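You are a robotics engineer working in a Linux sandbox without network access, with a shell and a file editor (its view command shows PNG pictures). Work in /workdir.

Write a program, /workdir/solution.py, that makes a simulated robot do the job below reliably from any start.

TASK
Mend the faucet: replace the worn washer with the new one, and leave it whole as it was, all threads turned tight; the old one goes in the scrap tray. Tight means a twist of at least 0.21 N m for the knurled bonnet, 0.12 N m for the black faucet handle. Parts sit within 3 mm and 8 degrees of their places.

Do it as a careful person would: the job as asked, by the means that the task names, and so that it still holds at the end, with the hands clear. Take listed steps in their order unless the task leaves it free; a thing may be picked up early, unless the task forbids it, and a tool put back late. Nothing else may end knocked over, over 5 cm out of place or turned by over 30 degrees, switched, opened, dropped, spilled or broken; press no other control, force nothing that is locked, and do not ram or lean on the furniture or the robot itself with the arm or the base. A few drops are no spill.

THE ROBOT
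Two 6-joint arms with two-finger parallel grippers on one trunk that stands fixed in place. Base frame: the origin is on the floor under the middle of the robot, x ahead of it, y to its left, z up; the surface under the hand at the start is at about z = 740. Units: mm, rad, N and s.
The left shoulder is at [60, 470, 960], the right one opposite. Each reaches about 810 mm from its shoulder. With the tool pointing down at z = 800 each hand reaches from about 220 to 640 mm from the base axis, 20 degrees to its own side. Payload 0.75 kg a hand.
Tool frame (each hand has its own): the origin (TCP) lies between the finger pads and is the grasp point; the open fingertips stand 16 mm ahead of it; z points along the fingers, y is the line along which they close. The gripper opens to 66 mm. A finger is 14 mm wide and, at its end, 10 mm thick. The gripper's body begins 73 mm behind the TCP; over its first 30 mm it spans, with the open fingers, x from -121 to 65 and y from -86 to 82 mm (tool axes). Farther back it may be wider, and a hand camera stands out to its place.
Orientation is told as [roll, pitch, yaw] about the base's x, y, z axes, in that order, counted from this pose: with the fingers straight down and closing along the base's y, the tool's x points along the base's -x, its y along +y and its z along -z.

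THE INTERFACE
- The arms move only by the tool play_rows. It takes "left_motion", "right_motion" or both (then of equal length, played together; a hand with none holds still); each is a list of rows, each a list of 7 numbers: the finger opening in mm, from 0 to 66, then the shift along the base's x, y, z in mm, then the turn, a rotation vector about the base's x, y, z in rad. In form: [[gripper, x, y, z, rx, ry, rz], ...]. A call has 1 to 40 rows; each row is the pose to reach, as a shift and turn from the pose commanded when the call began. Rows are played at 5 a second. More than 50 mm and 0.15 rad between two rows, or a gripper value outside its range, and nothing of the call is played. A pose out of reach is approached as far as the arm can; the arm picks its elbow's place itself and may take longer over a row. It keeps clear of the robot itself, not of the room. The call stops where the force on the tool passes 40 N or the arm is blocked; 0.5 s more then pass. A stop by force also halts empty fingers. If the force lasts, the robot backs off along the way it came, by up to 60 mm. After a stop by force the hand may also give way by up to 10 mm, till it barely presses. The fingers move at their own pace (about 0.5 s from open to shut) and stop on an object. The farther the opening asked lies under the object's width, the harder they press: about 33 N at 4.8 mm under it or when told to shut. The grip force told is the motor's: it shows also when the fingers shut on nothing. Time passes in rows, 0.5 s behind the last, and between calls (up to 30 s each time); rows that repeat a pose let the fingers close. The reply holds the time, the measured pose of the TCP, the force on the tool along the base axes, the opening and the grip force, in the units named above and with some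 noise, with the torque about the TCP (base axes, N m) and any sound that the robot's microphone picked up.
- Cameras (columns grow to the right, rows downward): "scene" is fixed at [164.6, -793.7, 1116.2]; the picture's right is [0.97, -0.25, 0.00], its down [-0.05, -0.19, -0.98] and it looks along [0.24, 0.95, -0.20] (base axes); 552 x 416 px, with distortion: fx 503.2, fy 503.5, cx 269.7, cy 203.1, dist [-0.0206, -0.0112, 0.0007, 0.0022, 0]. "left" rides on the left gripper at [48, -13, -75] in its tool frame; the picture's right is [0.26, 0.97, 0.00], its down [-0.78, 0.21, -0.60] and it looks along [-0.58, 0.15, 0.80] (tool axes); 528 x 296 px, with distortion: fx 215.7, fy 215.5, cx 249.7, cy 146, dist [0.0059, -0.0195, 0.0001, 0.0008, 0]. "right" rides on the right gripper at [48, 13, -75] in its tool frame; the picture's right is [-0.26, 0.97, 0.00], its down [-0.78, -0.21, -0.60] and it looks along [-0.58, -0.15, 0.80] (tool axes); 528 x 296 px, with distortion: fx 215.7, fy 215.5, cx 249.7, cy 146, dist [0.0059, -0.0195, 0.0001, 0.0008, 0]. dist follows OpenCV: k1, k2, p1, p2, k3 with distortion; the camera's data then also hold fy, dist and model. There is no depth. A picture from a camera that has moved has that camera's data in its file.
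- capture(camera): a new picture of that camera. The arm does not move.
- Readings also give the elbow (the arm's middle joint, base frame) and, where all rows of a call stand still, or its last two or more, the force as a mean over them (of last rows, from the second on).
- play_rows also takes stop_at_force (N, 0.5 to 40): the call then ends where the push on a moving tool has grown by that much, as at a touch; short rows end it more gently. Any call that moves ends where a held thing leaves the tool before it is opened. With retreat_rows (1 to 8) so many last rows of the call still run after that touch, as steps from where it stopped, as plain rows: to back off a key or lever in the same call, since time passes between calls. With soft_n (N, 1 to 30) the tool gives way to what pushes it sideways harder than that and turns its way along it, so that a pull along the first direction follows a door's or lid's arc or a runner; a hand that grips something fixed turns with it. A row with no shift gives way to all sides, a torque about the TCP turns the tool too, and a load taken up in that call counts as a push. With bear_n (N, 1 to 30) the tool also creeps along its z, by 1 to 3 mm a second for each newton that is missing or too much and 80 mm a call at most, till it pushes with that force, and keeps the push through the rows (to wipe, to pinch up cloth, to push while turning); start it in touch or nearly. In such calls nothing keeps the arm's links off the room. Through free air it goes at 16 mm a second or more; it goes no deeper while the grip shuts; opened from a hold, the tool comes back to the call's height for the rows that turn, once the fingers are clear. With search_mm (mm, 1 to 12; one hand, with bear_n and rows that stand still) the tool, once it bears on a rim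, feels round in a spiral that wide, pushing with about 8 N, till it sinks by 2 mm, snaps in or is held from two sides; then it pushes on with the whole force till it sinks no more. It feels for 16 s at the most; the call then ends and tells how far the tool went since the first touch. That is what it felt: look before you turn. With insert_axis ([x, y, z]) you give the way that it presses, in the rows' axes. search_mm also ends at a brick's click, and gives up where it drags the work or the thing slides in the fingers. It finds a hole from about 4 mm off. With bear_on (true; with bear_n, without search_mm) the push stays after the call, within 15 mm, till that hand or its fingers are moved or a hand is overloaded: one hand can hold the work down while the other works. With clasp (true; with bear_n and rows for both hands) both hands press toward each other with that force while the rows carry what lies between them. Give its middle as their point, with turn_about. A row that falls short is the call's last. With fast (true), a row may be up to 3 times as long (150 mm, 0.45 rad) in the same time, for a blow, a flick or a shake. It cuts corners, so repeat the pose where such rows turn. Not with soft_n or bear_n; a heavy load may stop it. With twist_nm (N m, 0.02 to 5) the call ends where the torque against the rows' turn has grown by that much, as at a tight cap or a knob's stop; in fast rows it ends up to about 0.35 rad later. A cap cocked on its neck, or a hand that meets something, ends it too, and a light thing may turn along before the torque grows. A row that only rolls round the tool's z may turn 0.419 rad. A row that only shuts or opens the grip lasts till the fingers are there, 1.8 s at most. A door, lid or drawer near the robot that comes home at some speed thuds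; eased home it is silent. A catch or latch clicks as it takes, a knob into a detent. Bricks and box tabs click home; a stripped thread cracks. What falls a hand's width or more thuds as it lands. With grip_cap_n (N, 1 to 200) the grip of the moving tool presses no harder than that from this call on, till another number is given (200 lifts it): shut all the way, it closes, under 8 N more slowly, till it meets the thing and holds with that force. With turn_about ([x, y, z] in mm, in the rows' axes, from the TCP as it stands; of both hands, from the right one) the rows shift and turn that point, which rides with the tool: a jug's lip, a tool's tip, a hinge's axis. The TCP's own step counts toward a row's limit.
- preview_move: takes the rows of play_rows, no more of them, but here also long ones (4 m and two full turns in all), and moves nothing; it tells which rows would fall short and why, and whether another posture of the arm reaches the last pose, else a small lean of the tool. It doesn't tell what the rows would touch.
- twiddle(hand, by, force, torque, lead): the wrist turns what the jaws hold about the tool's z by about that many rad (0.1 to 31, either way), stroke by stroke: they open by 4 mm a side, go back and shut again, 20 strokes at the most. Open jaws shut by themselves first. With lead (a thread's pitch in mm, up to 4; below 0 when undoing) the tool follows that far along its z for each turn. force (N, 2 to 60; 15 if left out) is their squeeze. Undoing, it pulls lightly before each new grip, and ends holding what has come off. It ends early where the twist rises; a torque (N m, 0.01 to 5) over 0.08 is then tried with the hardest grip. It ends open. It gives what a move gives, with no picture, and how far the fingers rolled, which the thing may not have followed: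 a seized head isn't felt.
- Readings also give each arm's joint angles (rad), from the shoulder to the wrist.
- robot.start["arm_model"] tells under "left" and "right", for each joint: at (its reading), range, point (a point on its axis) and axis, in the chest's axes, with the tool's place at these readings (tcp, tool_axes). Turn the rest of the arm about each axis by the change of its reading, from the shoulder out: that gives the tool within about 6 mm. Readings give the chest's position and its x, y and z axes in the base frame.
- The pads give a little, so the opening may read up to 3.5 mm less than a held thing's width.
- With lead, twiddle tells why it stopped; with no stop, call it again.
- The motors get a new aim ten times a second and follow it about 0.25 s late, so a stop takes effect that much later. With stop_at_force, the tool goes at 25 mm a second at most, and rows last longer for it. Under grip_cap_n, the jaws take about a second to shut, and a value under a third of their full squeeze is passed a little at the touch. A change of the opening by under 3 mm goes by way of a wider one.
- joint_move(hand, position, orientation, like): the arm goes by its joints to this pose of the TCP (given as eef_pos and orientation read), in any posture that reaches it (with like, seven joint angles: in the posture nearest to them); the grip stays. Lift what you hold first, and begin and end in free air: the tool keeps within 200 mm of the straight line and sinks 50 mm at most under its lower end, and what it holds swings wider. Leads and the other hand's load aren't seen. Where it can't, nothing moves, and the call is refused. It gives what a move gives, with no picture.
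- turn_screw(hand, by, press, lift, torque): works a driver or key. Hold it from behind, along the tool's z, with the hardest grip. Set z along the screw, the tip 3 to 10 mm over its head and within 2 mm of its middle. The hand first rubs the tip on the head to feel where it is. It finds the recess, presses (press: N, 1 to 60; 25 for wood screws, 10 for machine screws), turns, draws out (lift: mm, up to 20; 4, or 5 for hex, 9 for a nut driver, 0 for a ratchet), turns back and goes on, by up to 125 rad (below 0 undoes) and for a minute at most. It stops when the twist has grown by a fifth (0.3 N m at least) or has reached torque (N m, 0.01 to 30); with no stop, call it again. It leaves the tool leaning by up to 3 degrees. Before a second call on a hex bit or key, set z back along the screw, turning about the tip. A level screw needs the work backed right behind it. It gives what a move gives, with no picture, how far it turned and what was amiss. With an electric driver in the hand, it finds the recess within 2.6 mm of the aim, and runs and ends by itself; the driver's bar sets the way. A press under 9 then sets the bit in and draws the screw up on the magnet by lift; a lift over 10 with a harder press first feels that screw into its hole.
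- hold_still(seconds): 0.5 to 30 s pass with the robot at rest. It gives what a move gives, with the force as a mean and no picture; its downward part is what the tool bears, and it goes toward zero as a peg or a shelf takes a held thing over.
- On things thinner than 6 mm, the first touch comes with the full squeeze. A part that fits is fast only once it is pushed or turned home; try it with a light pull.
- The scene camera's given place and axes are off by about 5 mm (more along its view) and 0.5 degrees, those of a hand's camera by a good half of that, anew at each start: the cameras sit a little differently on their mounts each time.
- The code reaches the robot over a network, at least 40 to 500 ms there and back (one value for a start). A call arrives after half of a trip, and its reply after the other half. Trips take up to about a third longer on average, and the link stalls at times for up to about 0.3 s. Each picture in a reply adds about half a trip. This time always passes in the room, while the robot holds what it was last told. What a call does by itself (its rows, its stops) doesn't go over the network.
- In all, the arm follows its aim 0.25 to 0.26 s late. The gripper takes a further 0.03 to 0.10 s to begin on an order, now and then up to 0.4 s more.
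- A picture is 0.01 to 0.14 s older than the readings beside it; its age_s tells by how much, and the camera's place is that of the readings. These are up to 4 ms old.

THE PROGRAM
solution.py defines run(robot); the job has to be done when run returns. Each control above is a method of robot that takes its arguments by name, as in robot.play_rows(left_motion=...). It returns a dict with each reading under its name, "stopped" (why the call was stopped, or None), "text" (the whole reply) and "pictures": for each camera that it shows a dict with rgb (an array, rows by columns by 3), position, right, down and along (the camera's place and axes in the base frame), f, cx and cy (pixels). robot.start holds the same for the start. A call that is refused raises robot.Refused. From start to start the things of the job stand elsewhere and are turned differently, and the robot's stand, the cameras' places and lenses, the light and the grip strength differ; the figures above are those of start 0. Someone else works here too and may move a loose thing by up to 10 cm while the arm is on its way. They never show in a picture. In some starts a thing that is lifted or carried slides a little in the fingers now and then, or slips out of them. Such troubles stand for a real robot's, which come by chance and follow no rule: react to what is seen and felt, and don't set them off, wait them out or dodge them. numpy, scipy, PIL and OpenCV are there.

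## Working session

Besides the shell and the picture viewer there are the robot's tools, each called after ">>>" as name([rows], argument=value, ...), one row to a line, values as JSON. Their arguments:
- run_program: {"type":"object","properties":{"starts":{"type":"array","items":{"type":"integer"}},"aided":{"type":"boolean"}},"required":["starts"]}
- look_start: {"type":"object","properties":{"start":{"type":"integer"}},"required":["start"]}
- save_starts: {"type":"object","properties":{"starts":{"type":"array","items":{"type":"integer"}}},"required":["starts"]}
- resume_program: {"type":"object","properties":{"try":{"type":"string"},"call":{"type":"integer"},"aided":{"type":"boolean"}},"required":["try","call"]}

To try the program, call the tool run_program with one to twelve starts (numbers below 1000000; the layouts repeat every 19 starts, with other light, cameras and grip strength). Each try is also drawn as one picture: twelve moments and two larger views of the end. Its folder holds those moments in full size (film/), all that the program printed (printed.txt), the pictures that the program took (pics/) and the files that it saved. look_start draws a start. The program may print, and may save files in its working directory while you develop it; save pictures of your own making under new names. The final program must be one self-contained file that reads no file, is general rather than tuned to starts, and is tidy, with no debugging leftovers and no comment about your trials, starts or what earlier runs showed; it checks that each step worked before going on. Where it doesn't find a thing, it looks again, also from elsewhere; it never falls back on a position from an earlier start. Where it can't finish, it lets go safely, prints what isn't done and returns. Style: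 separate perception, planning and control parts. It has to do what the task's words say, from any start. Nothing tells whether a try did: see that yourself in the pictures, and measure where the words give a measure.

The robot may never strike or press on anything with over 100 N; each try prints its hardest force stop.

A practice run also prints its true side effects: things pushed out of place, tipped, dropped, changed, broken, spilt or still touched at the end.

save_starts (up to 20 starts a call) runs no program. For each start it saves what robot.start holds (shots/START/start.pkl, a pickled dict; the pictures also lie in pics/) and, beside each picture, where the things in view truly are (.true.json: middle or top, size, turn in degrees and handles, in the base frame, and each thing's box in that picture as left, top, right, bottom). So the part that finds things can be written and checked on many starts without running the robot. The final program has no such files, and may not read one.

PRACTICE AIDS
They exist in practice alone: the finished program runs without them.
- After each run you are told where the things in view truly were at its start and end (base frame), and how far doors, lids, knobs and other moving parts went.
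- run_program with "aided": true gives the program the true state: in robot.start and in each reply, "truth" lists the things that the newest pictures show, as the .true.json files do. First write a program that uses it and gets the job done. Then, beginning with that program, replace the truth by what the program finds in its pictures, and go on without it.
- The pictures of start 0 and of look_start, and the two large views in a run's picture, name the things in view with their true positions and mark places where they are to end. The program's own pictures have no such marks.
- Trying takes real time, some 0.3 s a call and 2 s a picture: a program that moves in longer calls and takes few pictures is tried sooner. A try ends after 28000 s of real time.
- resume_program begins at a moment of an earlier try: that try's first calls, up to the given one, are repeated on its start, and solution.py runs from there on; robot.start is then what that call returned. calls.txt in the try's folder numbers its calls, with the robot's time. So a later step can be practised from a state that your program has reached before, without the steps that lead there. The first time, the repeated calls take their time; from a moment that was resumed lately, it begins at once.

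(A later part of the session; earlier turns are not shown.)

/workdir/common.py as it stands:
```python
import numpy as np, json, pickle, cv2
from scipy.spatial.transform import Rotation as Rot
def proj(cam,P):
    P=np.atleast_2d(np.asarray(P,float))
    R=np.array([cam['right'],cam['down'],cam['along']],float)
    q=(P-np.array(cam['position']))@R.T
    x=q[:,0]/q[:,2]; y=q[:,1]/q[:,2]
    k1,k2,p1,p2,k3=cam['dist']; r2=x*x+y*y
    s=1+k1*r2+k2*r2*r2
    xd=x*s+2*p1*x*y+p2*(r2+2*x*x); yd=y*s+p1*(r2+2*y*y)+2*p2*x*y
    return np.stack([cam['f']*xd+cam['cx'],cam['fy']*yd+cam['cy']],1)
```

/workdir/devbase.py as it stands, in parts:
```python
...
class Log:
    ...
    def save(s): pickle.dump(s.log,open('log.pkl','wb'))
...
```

>>> run_program(starts=[2,10], aided=true)

```text
start 2: the program ran to its end; ended at 85 s after 85 calls; force stops 1, the hardest at 47 N; side effects: none; picture: runs/003_start2/film.png
truly, at the start (base frame, mm): new washer middle [392.0, 129.0, 756.0], turned -70.0 degrees; knurled bonnet middle [400.0, -60.0, 854.0], turned -90.0 degrees; black faucet handle middle [400.0, -60.0, 917.0], turned -90.0 degrees; scrap top [421.0, -227.0, 744.0], turned -86.0 degrees; washer block middle [392.0, 129.0, 749.0], turned -70.0 degrees; scrap tray middle [421.0, -227.0, 751.0], turned -86.0 degrees; blue relief valve middle [370.0, 330.0, 754.0], turned 90.0 degrees; yellow pressure knob middle [260.0, 345.0, 747.0], turned 90.0 degrees; valve rest middle [370.0, 330.0, 745.0], turned -90.0 degrees
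truly, at the end (base frame, mm): new washer middle [392.0, 129.0, 756.0], turned -70.0 degrees; knurled bonnet middle [400.0, -60.0, 854.0], turned -90.0 degrees; black faucet handle middle [400.0, -60.0, 917.0], turned -90.0 degrees; scrap top [421.0, -227.0, 744.0], turned -86.0 degrees; scrap tray middle [421.0, -227.0, 751.0], turned -86.0 degrees; teal tap handle middle [260.0, 430.0, 767.0], turned 90.0 degrees; washer block middle [392.0, 129.0, 749.0], turned -70.0 degrees; yellow pressure knob middle [260.0, 345.0, 747.0], turned 90.0 degrees; blue relief valve middle [370.0, 330.0, 754.0], turned 90.0 degrees; valve rest middle [370.0, 330.0, 745.0], turned -90.0 degrees; keg lid middle [370.0, 420.0, 749.0], turned 90.0 degrees; leaflet middle [634.0, -43.0, 873.0], turned -77.0 degrees; grey gas regulator middle [485.0, 335.0, 772.0], turned -90.0 degrees; black beer tap middle [474.0, 420.0, 772.0], turned -90.0 degrees; mini keg middle [400.0, 600.0, 843.0], turned -90.0 degrees
49.9 0.2 q [0.89, 0.431, 0.0, 1.501, 0.003, 1.21, 0.087]
-- 71 capture {'camera': 'right'} t= None stopped= None pics ['right'] real 1.1
-- 72 play_rows {} t= 74.4 stopped= None pics [] real 1.2
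   want [ 350. -110.  900.] got [350.6, -111.5, 902.9] [-0.002, -0.005, 0.803] F [-4.5, -5.4, -1.8] [-0.04, 0.18, -0.03] w 30.1 0.0 q [0.89, 0.431, 0.0, 1.497, -0.003, 1.208, 0.087]
-- 73 capture {'camera': 'right'} t= None stopped= None pics ['right'] real 1.4
-- 74 play_rows {} t= 75.9 stopped= None pics [] real 1.2
   want [ 350. -110.  900.] got [352.2, -109.5, 904.2] [-0.002, -0.009, 0.796] F [-8.2, -9.8, -1.1] [0.2, -0.23, 0.04] w 20.3 0.1 q [0.89, 0.436, 0.0, 1.485, -0.003, 1.213, 0.094]
-- 75 capture {'camera': 'right'} t= None stopped= None pics ['right'] real 1.0
-- 76 play_rows {} t= 77.3 stopped= None pics [] real 1.0
   want [ 350. -110.  900.] got [351.9, -108.9, 902.6] [0.0, -0.009, 0.796] F [3.6, 2.7, 4.5] [-0.3, 0.07, 0.06] w 10.0 0.1 q [0.89, 0.438, 0.0, 1.487, 0.0, 1.21, 0.094]
-- 77 capture {'camera': 'right'} t= None stopped= None pics ['right'] real 1.0
-- 78 play_rows {} t= 78.8 stopped= None pics [] real 0.9
   want [ 350. -110.  900.] got [350.1, -109.4, 900.5] [0.002, -0.002, 0.798] F [-2.6, -3.0, 1.4] [0.24, -0.17, -0.03] w 0.2 26.6 q [0.892, 0.44, 0.0, 1.491, 0.002, 1.211, 0.093]
-- 79 capture {'camera': 'right'} t= None stopped= None pics ['right'] real 1.1
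-- 80 play_rows {} t= 80.9 stopped= None pics [] real 1.4
   want [ 300. -160.  820.] got [317.1, -139.5, 850.1] [0.01, -0.111, 0.792] F [5.5, 7.9, 30.9] [2.33, -2.11, -0.09] w 66.0 0.0 q [0.911, 0.33, 0.0, 1.868, -0.005, 0.833, 0.12]
-- 81 capture {'camera': 'right'} t= None stopped= None pics ['right'] real 1.8
-- 82 play_rows {} t= 82.2 stopped= stopped in row 3 (right hand): the force on the tool passed its limit at 47 N (the readings are from after the stop); the commanded pose is now the measured one pics [] real 1.5
   want [280. -60. 820.] got [303.4, -128.6, 851.8] [0.033, -0.089, 0.653] F [-2.1, -0.6, 4.5] [1.17, -1.04, -0.38] w 66.0 0.0 q [0.948, 0.337, 0.0, 1.85, 0.009, 0.86, 0.288]
-- 83 capture {'camera': 'right'} t= None stopped= None pics ['right'] real 1.3
-- 84 play_rows {} t= 84.5 stopped= None pics [] real 2.2
   want [280. -60. 950.] got [284.9, -63.0, 949.2] [-0.016, -0.014, 0.03] F [-5.3, -11.8, -2.6] [0.17, -0.26, 0.03] w 66.0 0.0 q [1.073, 0.405, 0.0, 1.379, -0.019, 1.365, 1.047]
-- 85 capture {'camera': 'right'} t= None stopped= None pics ['right'] real 1.1

start 10: the program ran to its end; ended at 94 s after 85 calls; force stops 0; side effects: none; picture: runs/003_start10/film.png
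truly, at the start (base frame, mm): new washer middle [380.0, 89.0, 756.0], turned -71.0 degrees; knurled bonnet middle [450.0, -60.0, 854.0], turned -90.0 degrees; black faucet handle middle [450.0, -60.0, 917.0], turned -90.0 degrees; scrap top [477.0, -253.0, 744.0], turned -123.0 degrees; washer block middle [380.0, 89.0, 749.0], turned -71.0 degrees; scrap tray middle [477.0, -253.0, 751.0], turned -123.0 degrees; yellow pressure knob middle [310.0, 345.0, 747.0], turned 90.0 degrees; blue relief valve middle [420.0, 330.0, 754.0], turned 90.0 degrees; valve rest middle [420.0, 330.0, 745.0], turned -90.0 degrees
truly, at the end (base frame, mm): new washer middle [380.0, 89.0, 756.0], turned -71.0 degrees; knurled bonnet middle [450.0, -60.0, 854.0], turned -90.0 degrees; black faucet handle middle [450.0, -60.0, 917.0], turned -90.0 degrees; scrap top [477.0, -253.0, 744.0], turned -123.0 degrees; washer block middle [380.0, 89.0, 749.0], turned -71.0 degrees; teal tap handle middle [310.0, 430.0, 767.0], turned 90.0 degrees; scrap tray middle [477.0, -253.0, 751.0], turned -123.0 degrees; yellow pressure knob middle [310.0, 345.0, 747.0], turned 90.0 degrees; blue relief valve middle [420.0, 330.0, 754.0], turned 90.0 degrees; valve rest middle [420.0, 330.0, 745.0], turned -90.0 degrees; keg lid middle [420.0, 420.0, 749.0], turned 90.0 degrees; leaflet middle [716.0, -64.0, 873.0], turned -80.0 degrees; grey gas regulator middle [535.0, 335.0, 772.0], turned -90.0 degrees; black beer tap middle [524.0, 420.0, 772.0], turned -90.0 degrees; mini keg middle [450.0, 600.0, 843.0], turned -90.0 degrees
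_rows {} t= 79.9 stopped= None pics [] real 1.2
   want [ 400. -110.  900.] got [398.9, -112.6, 900.7] [0.0, 0.0, 0.797] F [1.6, 1.9, -3.8] [0.14, 0.03, -0.02] w 50.0 0.2 q [0.812, 0.539, 0.0, 1.321, 0.0, 1.281, 0.012]
-- 71 capture {'camera': 'right'} t= None stopped= None pics ['right'] real 1.1
-- 72 play_rows {} t= 81.5 stopped= None pics [] real 1.8
   want [ 400. -110.  900.] got [400.0, -110.1, 903.7] [0.0, -0.009, 0.796] F [-5.4, -5.6, -3.4] [0.24, -0.07, -0.02] w 30.1 0.0 q [0.813, 0.539, 0.0, 1.312, 0.0, 1.281, 0.017]
-- 73 capture {'camera': 'right'} t= None stopped= None pics ['right'] real 1.1
-- 74 play_rows {} t= 83.2 stopped= None pics [] real 1.4
   want [ 400. -110.  900.] got [400.8, -109.3, 905.4] [0.0, -0.01, 0.8] F [-10.9, -12.5, -0.8] [0.27, -0.14, -0.06] w 20.0 0.0 q [0.813, 0.539, 0.0, 1.306, -0.002, 1.286, 0.014]
-- 75 capture {'camera': 'right'} t= None stopped= None pics ['right'] real 1.2
-- 76 play_rows {} t= 84.9 stopped= None pics [] real 1.2
   want [ 400. -110.  900.] got [400.5, -108.9, 903.7] [0.0, -0.007, 0.801] F [-2.6, -2.6, 2.2] [-0.24, 0.04, 0.03] w 10.0 0.1 q [0.815, 0.545, 0.0, 1.306, 0.0, 1.286, 0.012]
-- 77 capture {'camera': 'right'} t= None stopped= None pics ['right'] real 1.1
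-- 78 play_rows {} t= 86.5 stopped= None pics [] real 0.8
   want [ 400. -110.  900.] got [400.2, -109.1, 901.5] [0.0, -0.005, 0.801] F [1.9, 1.5, 4.9] [-0.33, 0.15, 0.02] w 0.0 25.8 q [0.815, 0.546, 0.0, 1.309, 0.0, 1.281, 0.012]
-- 79 capture {'camera': 'right'} t= None stopped= None pics ['right'] real 1.5
-- 80 play_rows {} t= 88.8 stopped= None pics [] real 1.7
   want [ 350. -160.  820.] got [346.3, -161.8, 811.3] [-0.003, 0.023, 0.805] F [7.8, 9.0, -4.8] [-0.1, 0.03, 0.0] w 65.9 0.0 q [0.824, 0.48, 0.0, 1.766, -0.003, 0.92, 0.021]
-- 81 capture {'camera': 'right'} t= None stopped= None pics ['right'] real 1.1
-- 82 play_rows {} t= 91.5 stopped= None pics [] real 1.6
   want [330. -60. 820.] got [327.7, -60.4, 823.8] [-0.012, -0.01, 0.008] F [-10.3, -12.5, -0.1] [0.34, -0.16, -0.06] w 65.9 0.0 q [0.998, 0.637, 0.0, 1.428, -0.017, 1.082, 0.997]
-- 83 capture {'camera': 'right'} t= None stopped= None pics ['right'] real 1.2
-- 84 play_rows {} t= 93.9 stopped= None pics [] real 2.1
   want [330. -60. 950.] got [334.7, -60.0, 936.0] [-0.025, 0.003, -0.012] F [-0.4, 0.3, -7.3] [0.23, -0.27, 0.03] w 65.9 0.1 q [0.984, 0.529, 0.0, 1.22, -0.009, 1.415, 0.997]
-- 85 capture {'camera': 'right'} t= None stopped= None pics ['right'] real 1.1
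```

```bash
cd /workdir; cat > mont.py <<'EOF'
import sys,glob,os
from PIL import Image, ImageDraw
def mont(files,out,cols=3,scale=1,crop=None):
    ims=[]
    for f in files:
        im=Image.open(f).convert('RGB')
        if crop: im=im.crop(crop)
        if scale!=1: im=im.resize((int(im.width*scale),int(im.height*scale)),Image.LANCZOS)
        ImageDraw.Draw(im).text((4,4),os.path.basename(f)[:-4],fill='yellow'); ims.append(im)
    w=max(i.width for i in ims);h=max(i.height for i in ims)
    W=Image.new('RGB',(w*cols,h*((len(ims)+cols-1)//cols)))
    for j,im in enumerate(ims): W.paste(im,(w*(j%cols),h*(j//cols)))
    W.save(out)
if __name__=='__main__':
    run=sys.argv[1]; a,b=int(sys.argv[2]),int(sys.argv[3]); cols=int(sys.argv[4]) if len(sys.argv)>4 else 3
    scale=float(sys.argv[5]) if len(sys.argv)>5 else 1
    crop=tuple(map(int,sys.argv[6].split(','))) if len(sys.argv)>6 else None
    fs=[f for f in sorted(glob.glob(f'runs/{run}/pics/*.png'),key=lambda f:int(os.path.basename(f).split('_')[0])) if a<=int(os.path.basename(f).split('_')[0])<=b]
    mont(fs,'v/m.png',cols,scale,crop)
EOF
python3 mont.py 003_start2 3 37 3; cp v/m.png v/m0.png; python3 mont.py 003_start2 39 79 3; cp v/m.png v/m1.png
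```

```text
(no output)
```

View /workdir/v/m0.png

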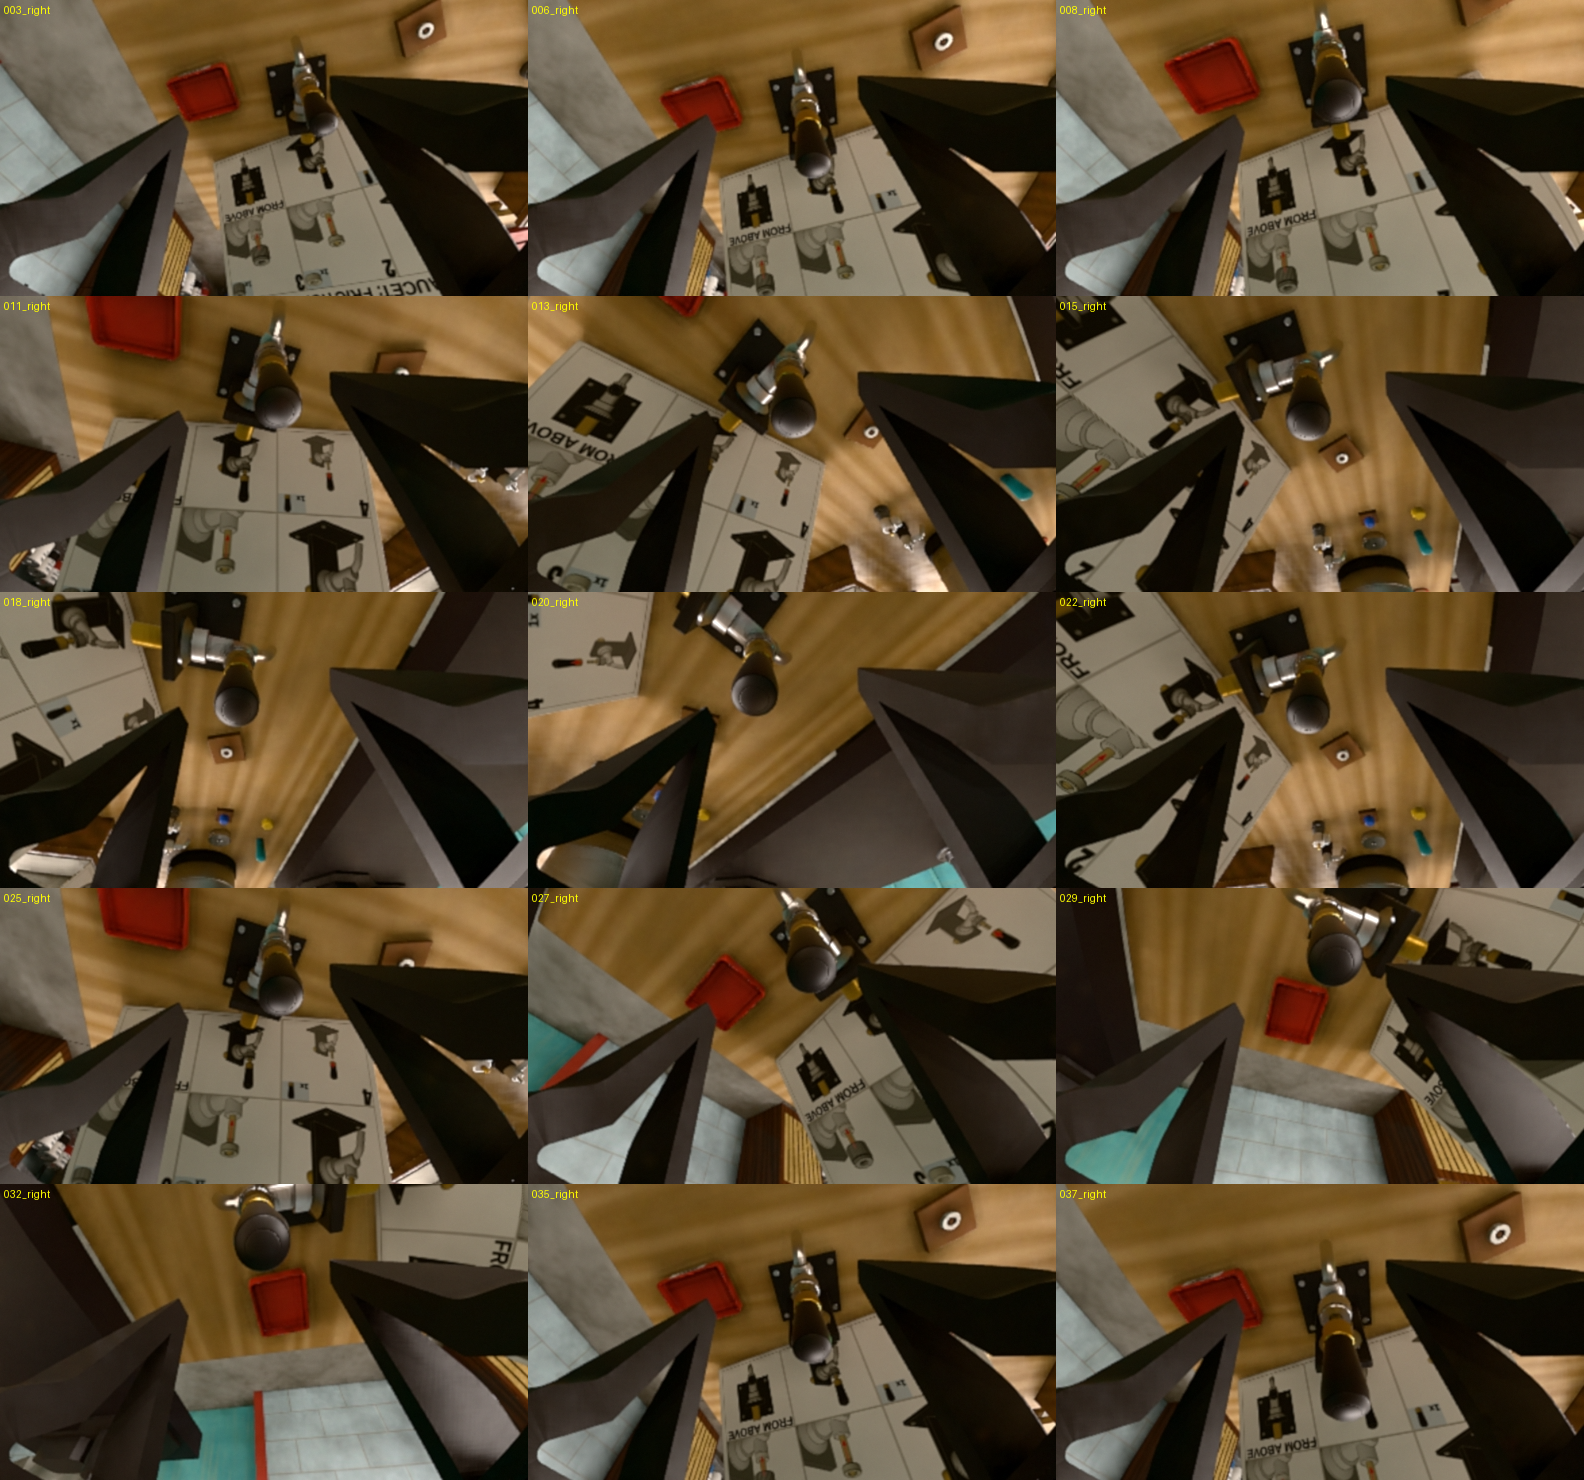

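View /workdir/v/m1.png

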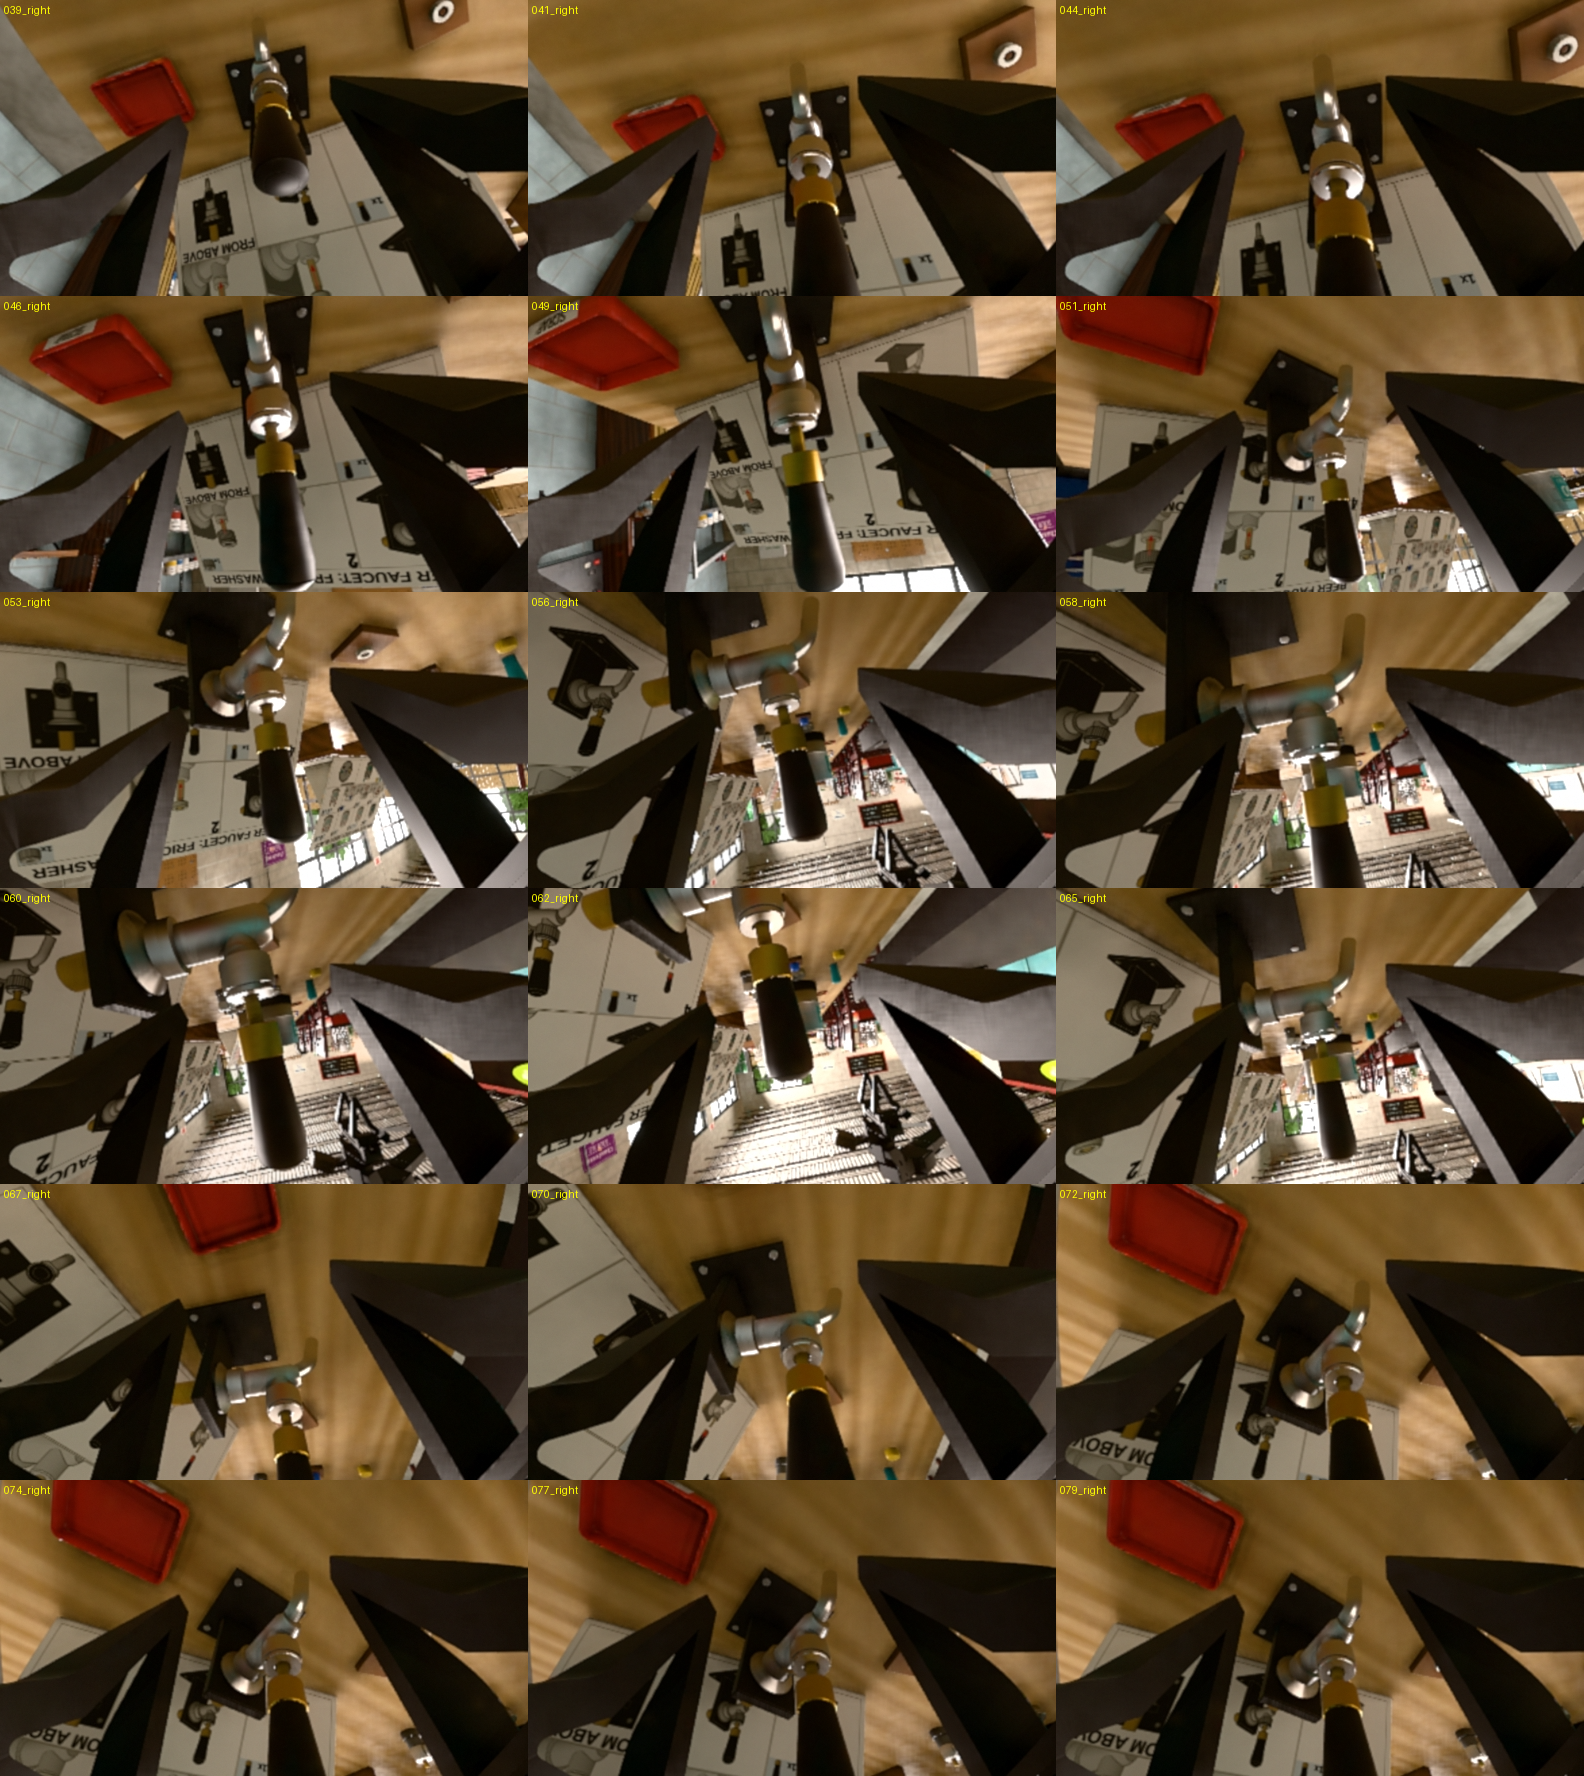

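```bash
cd /workdir; cat >> common.py <<'EOF'
R0=np.diag([-1.,1.,-1.])
def tool_R(o): return Rot.from_euler('xyz',o).as_matrix()@R0
def load_views(run,hand=None):
    log=pickle.load(open(f'runs/{run}/log.pkl','rb'))
    V=[];last=None
    for i,(name,kw,d) in enumerate(log):
        if 'left_eef_pos' in d: last=d
        for c,p in d['pictures'].items():
            if hand and c!=hand: continue
            v=dict(p); v['cam']=c; v['i']=i; v['rd']=last; v['truth']=d.get('truth'); V.append(v)
    return V,log
def undist(cam,uv):
    K=np.array([[cam['f'],0,cam['cx']],[0,cam['fy'],cam['cy']],[0,0,1]])
    return cv2.undistortPoints(np.asarray(uv,float).reshape(-1,1,2),K,np.array(cam['dist'],float)).reshape(-1,2)
def camR(v):
    M=np.array([v['right'],v['down'],v['along']],float).T
    U,_,Vt=np.linalg.svd(M); return U@Vt
EOF
python3 -c "
from common import *
V,log=load_views('003_start2','right')
for v in V[:14]+V[30:]:
    p=np.array(v['rd']['right_eef_pos']);R=tool_R(v['rd']['right_orientation'])
    print(v['i'],np.round(R.T@(v['position']-p),1),np.round(R.T@v['along'],4),np.round(R.T@v['right'],4),v['age_s'])
print(log[3][2]['taken'], log[3][2]['text'])
print(log[3][2]['pictures']['right']['position'], log[3][2]['pictures']['right']['along'])
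"; python3 mont.py 003_start2 79 110 3
```

```text
0 [ 48.6  13.  -75.1] [-0.5768 -0.1524  0.8026] [-2.553e-01  9.668e-01  1.000e-04] 0.028
3 [ 48.5  13.5 -74.6] [-0.578  -0.1524  0.8016] [-0.257   0.9665 -0.0014] 0.035
5 [ 48.7  13.2 -74.5] [-0.5769 -0.1545  0.8022] [-0.2571  0.9664  0.0013] 0.035
7 [ 48.7  13.3 -74.6] [-0.5783 -0.1528  0.8013] [-2.556e-01  9.667e-01 -2.000e-04] 0.018
9 [ 48.5  13.1 -74.8] [-0.5771 -0.1532  0.8022] [-2.564e-01  9.665e-01  1.000e-04] 0.036
11 [ 47.8  13.2 -74.3] [-0.5768 -0.1525  0.8025] [-2.551e-01  9.669e-01  4.000e-04] 0.023
13 [ 47.7  13.2 -74.8] [-0.5756 -0.1543  0.8031] [-0.2564  0.9666  0.0018] 0.044
15 [ 47.8  12.8 -74.9] [-0.5765 -0.1538  0.8025] [-2.569e-01  9.664e-01  7.000e-04] 0.044
17 [ 47.7  12.7 -74.6] [-0.5758 -0.1522  0.8033] [-0.2555  0.9667 -0.    ] 0.032
19 [ 47.8  13.  -74.7] [-0.5763 -0.1539  0.8026] [-0.2565  0.9666  0.0012] 0.02
21 [ 48.5  13.2 -74.7] [-0.577  -0.1537  0.8021] [-2.564e-01  9.666e-01  8.000e-04] 0.026
23 [ 48.8  12.8 -74.6] [-0.577  -0.1537  0.8021] [-2.571e-01  9.664e-01  3.000e-04] 0.028
25 [ 48.8  12.7 -74.7] [-0.5776 -0.1511  0.8022] [-0.2554  0.9669 -0.0018] 0.036
27 [ 48.7  12.5 -74.6] [-0.5778 -0.1527  0.8017] [-2.551e-01  9.670e-01  3.000e-04] 0.043
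61 [ 48.1  13.1 -75.1] [-0.5769 -0.1531  0.8024] [-0.255   0.9669  0.001 ] 0.019
63 [ 48.5  13.2 -74.7] [-0.577  -0.1544  0.802 ] [-0.2569  0.9664  0.0013] 0.048
65 [ 48.4  13.3 -74.4] [-0.5769 -0.1539  0.8022] [-2.567e-01  9.664e-01  6.000e-04] 0.047
67 [ 48.3  13.5 -74.6] [-0.577  -0.1546  0.802 ] [-0.2567  0.9664  0.0015] 0.034
69 [ 48.1  13.2 -74.8] [-0.5771 -0.1531  0.8022] [-0.2564  0.9666 -0.    ] 0.03
71 [ 48.1  13.2 -75. ] [-0.577  -0.1533  0.8023] [-2.564e-01  9.666e-01  2.000e-04] 0.049
73 [ 48.   13.3 -74.7] [-0.5781 -0.1538  0.8013] [-2.563e-01  9.665e-01  6.000e-04] 0.045
75 [ 48.3  13.2 -74.9] [-0.5772 -0.1533  0.8021] [-2.558e-01  9.667e-01  8.000e-04] 0.031
77 [ 48.1  13.1 -74.9] [-0.577  -0.1533  0.8022] [-2.561e-01  9.667e-01  5.000e-04] 0.028
79 [ 48.3  13.1 -74.7] [-0.5764 -0.1538  0.8025] [-2.564e-01  9.666e-01  9.000e-04] 0.051
81 [ 48.2  13.3 -74.6] [-0.5775 -0.1536  0.8017] [-2.563e-01  9.666e-01  6.000e-04] 0.025
83 [ 48.5  13.2 -74.6] [-0.5787 -0.1519  0.8013] [-2.549e-01  9.669e-01 -7.000e-04] 0.034
85 [ 48.4  12.8 -74.9] [-0.5776 -0.1524  0.802 ] [-2.564e-01  9.665e-01 -9.000e-04] 0.031
 taken
[ 280.6  -87.5 1125.1] [ 0.5727 -0.1553 -0.8049]
```

View /workdir/v/m.png

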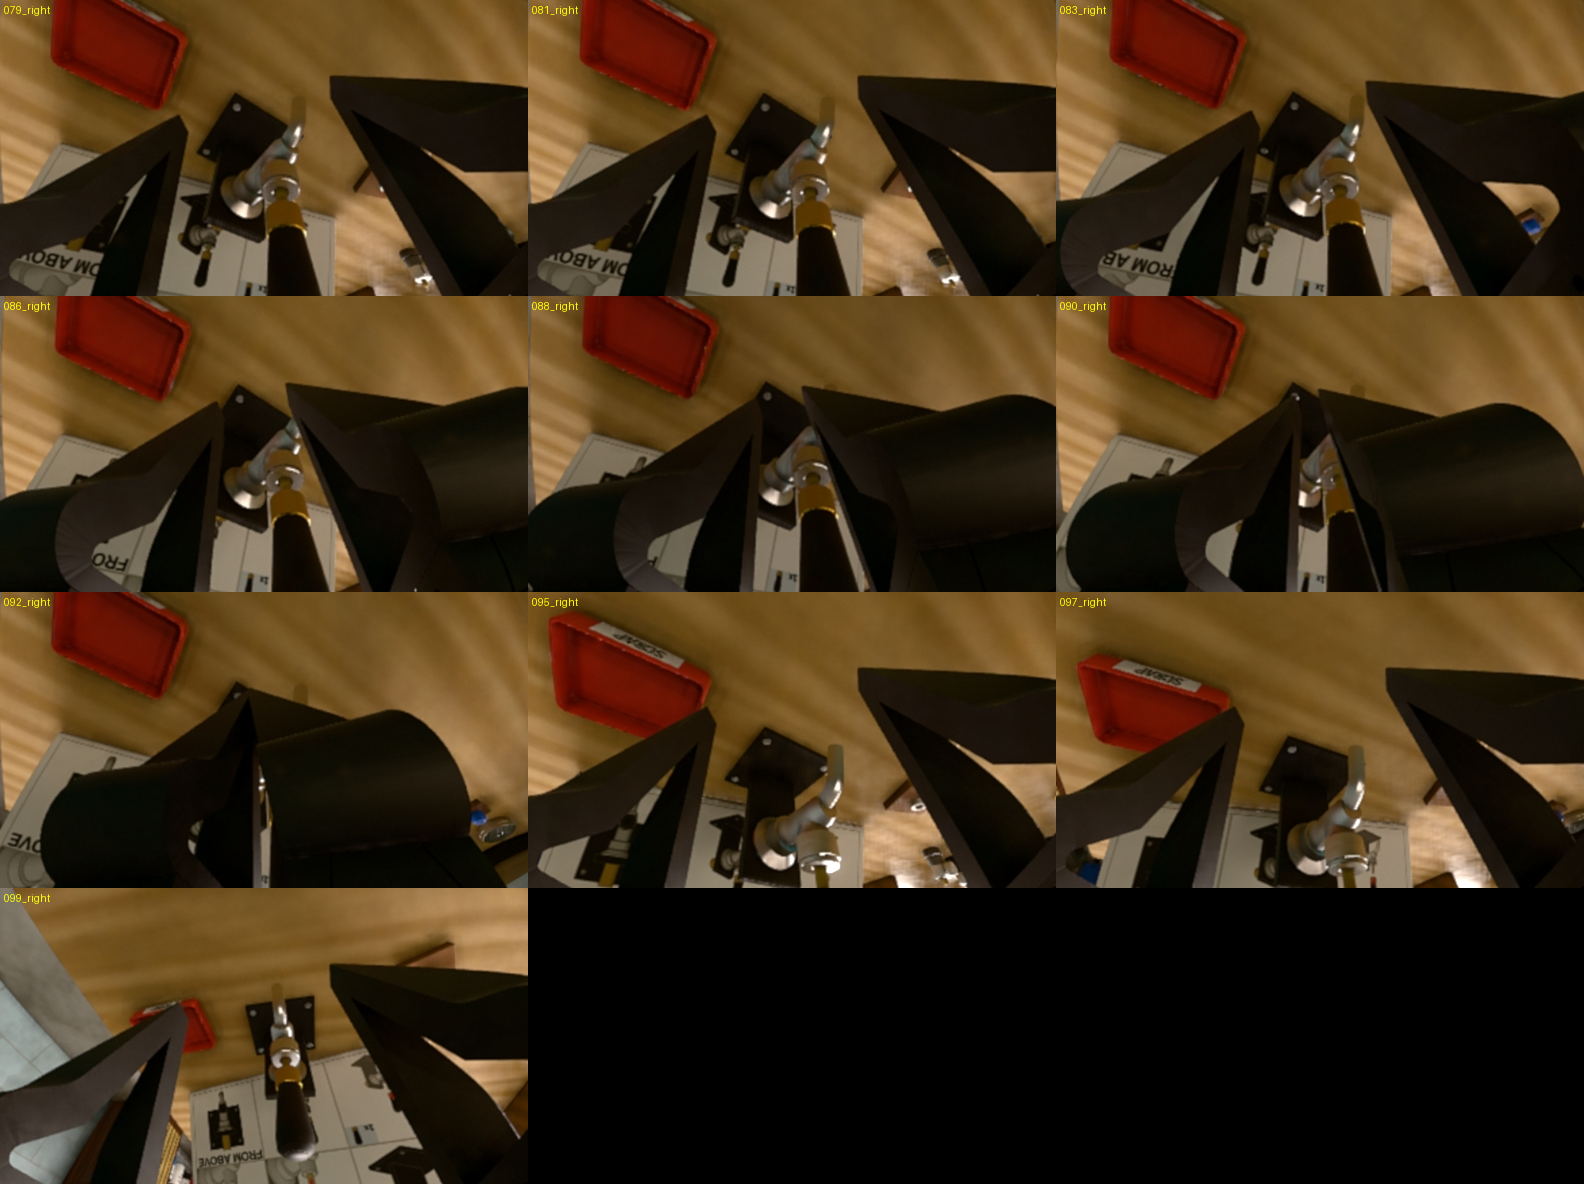

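```bash
cd /workdir; python3 -c "
from common import *
s=pickle.load(open('shots/0/start.pkl','rb')); cam=s['pictures']['scene']
def ray(u):
    u=np.array(u)/6+190-0.5-np.array([3.4,1.8])+0.5
    n=undist(cam,u)[0]; return camR(cam)@np.array([n[0],n[1],1])
def onz(u,z):
    d=ray(u); return np.round(cam['position']+d*(z-cam['position'][2])/d[2]-[400,-10,0],1)
def ony(u,y):
    d=ray(u); return np.round(cam['position']+d*(y-10-cam['position'][1])/d[1]-[400,-10,0],1)
print('plate',onz((570,716),744),onz((1000,818),744))
print('screws',onz((612,715),745),onz((697,828),745),onz((950,800),745))
print('upright foot',onz((775,730),744),onz((843,800),744),onz((875,795),744))
for n,u,y in [('uptop',(780,365),25),('uptop',(848,420),-25),('uptop',(882,415),-25),('body',(680,470),0),('body',(680,555),0),('bodyend',(552,500),0),('collar',(730,452),0),('collar',(735,560),0),('collar',(785,455),0),('flange',(800,418),0),('flange',(808,585),0),('shank',(968,455),0),('shank',(975,522),0),('spout',(460,680),0),('spout',(502,685),0),('spout',(500,560),0),('spout',(555,520),0),
  ('bon',(566,392),0),('bon',(668,392),0),('bon',(568,458),0),('stem',(604,370),0),('stem',(632,370),0),('fer',(580,335),0),('fer',(660,335),0),('fer',(660,275),0),('h',(655,270),0),('h',(668,100),0),('h',(572,100),0),('top',(620,72),0)]: print(n,ony(u,y))
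"
python3 - <<'EOF'
import sys; sys.path.insert(0,'/workdir')
from mont import mont
import os; os.chdir('/workdir')
mont([f'runs/003_start2/pics/{i:03d}_right.png' for i in (49,58,60,70)],'v/m.png',2,3,(130,0,400,296))
EOF
```

```text
plate [  1.2  49.6 744. ] [ 99.5 -49.5 744. ]
screws [ 13.2  44.9 745. ] [ 13.9 -36.3 745. ] [ 89.5 -37.  745. ]
upright foot [ 58.4  24.1 744. ] [ 60.7 -27.3 744. ] [ 70.8 -26.4 744. ]
uptop [ 58.1  25.  858.5]
uptop [ 60.4 -25.  856.9]
uptop [ 70.5 -25.  857.6]
body [ 19.4   0.  837.6]
body [ 19.7   0.  812. ]
bodyend [-18.4   0.  831.8]
collar [ 34.4   0.  841.7]
collar [ 36.4   0.  808.9]
collar [ 51.1   0.  839.4]
flange [ 55.4   0.  850.2]
flange [ 58.9   0.  799.2]
shank [107.8   0.  834.7]
shank [110.7   0.  813.8]
spout [-45.4   0.  780.5]
spout [-33.1   0.  777.7]
spout [-33.6   0.  815.4]
spout [-17.5   0.  825.8]
bon [-14.5   0.  863.3]
bon [ 15.6   0.  861. ]
bon [-13.8   0.  843.9]
stem [ -3.4   0.  868.9]
stem [  4.8   0.  868.3]
fer [-10.5   0.  879.7]
fer [ 13.   0. 878.]
fer [ 12.8   0.  895.5]
h [ 11.3   0.  897. ]
h [ 14.6   0.  945.6]
h [-13.1   0.  947. ]
top [6.000e-01 0.000e+00 9.542e+02]
```

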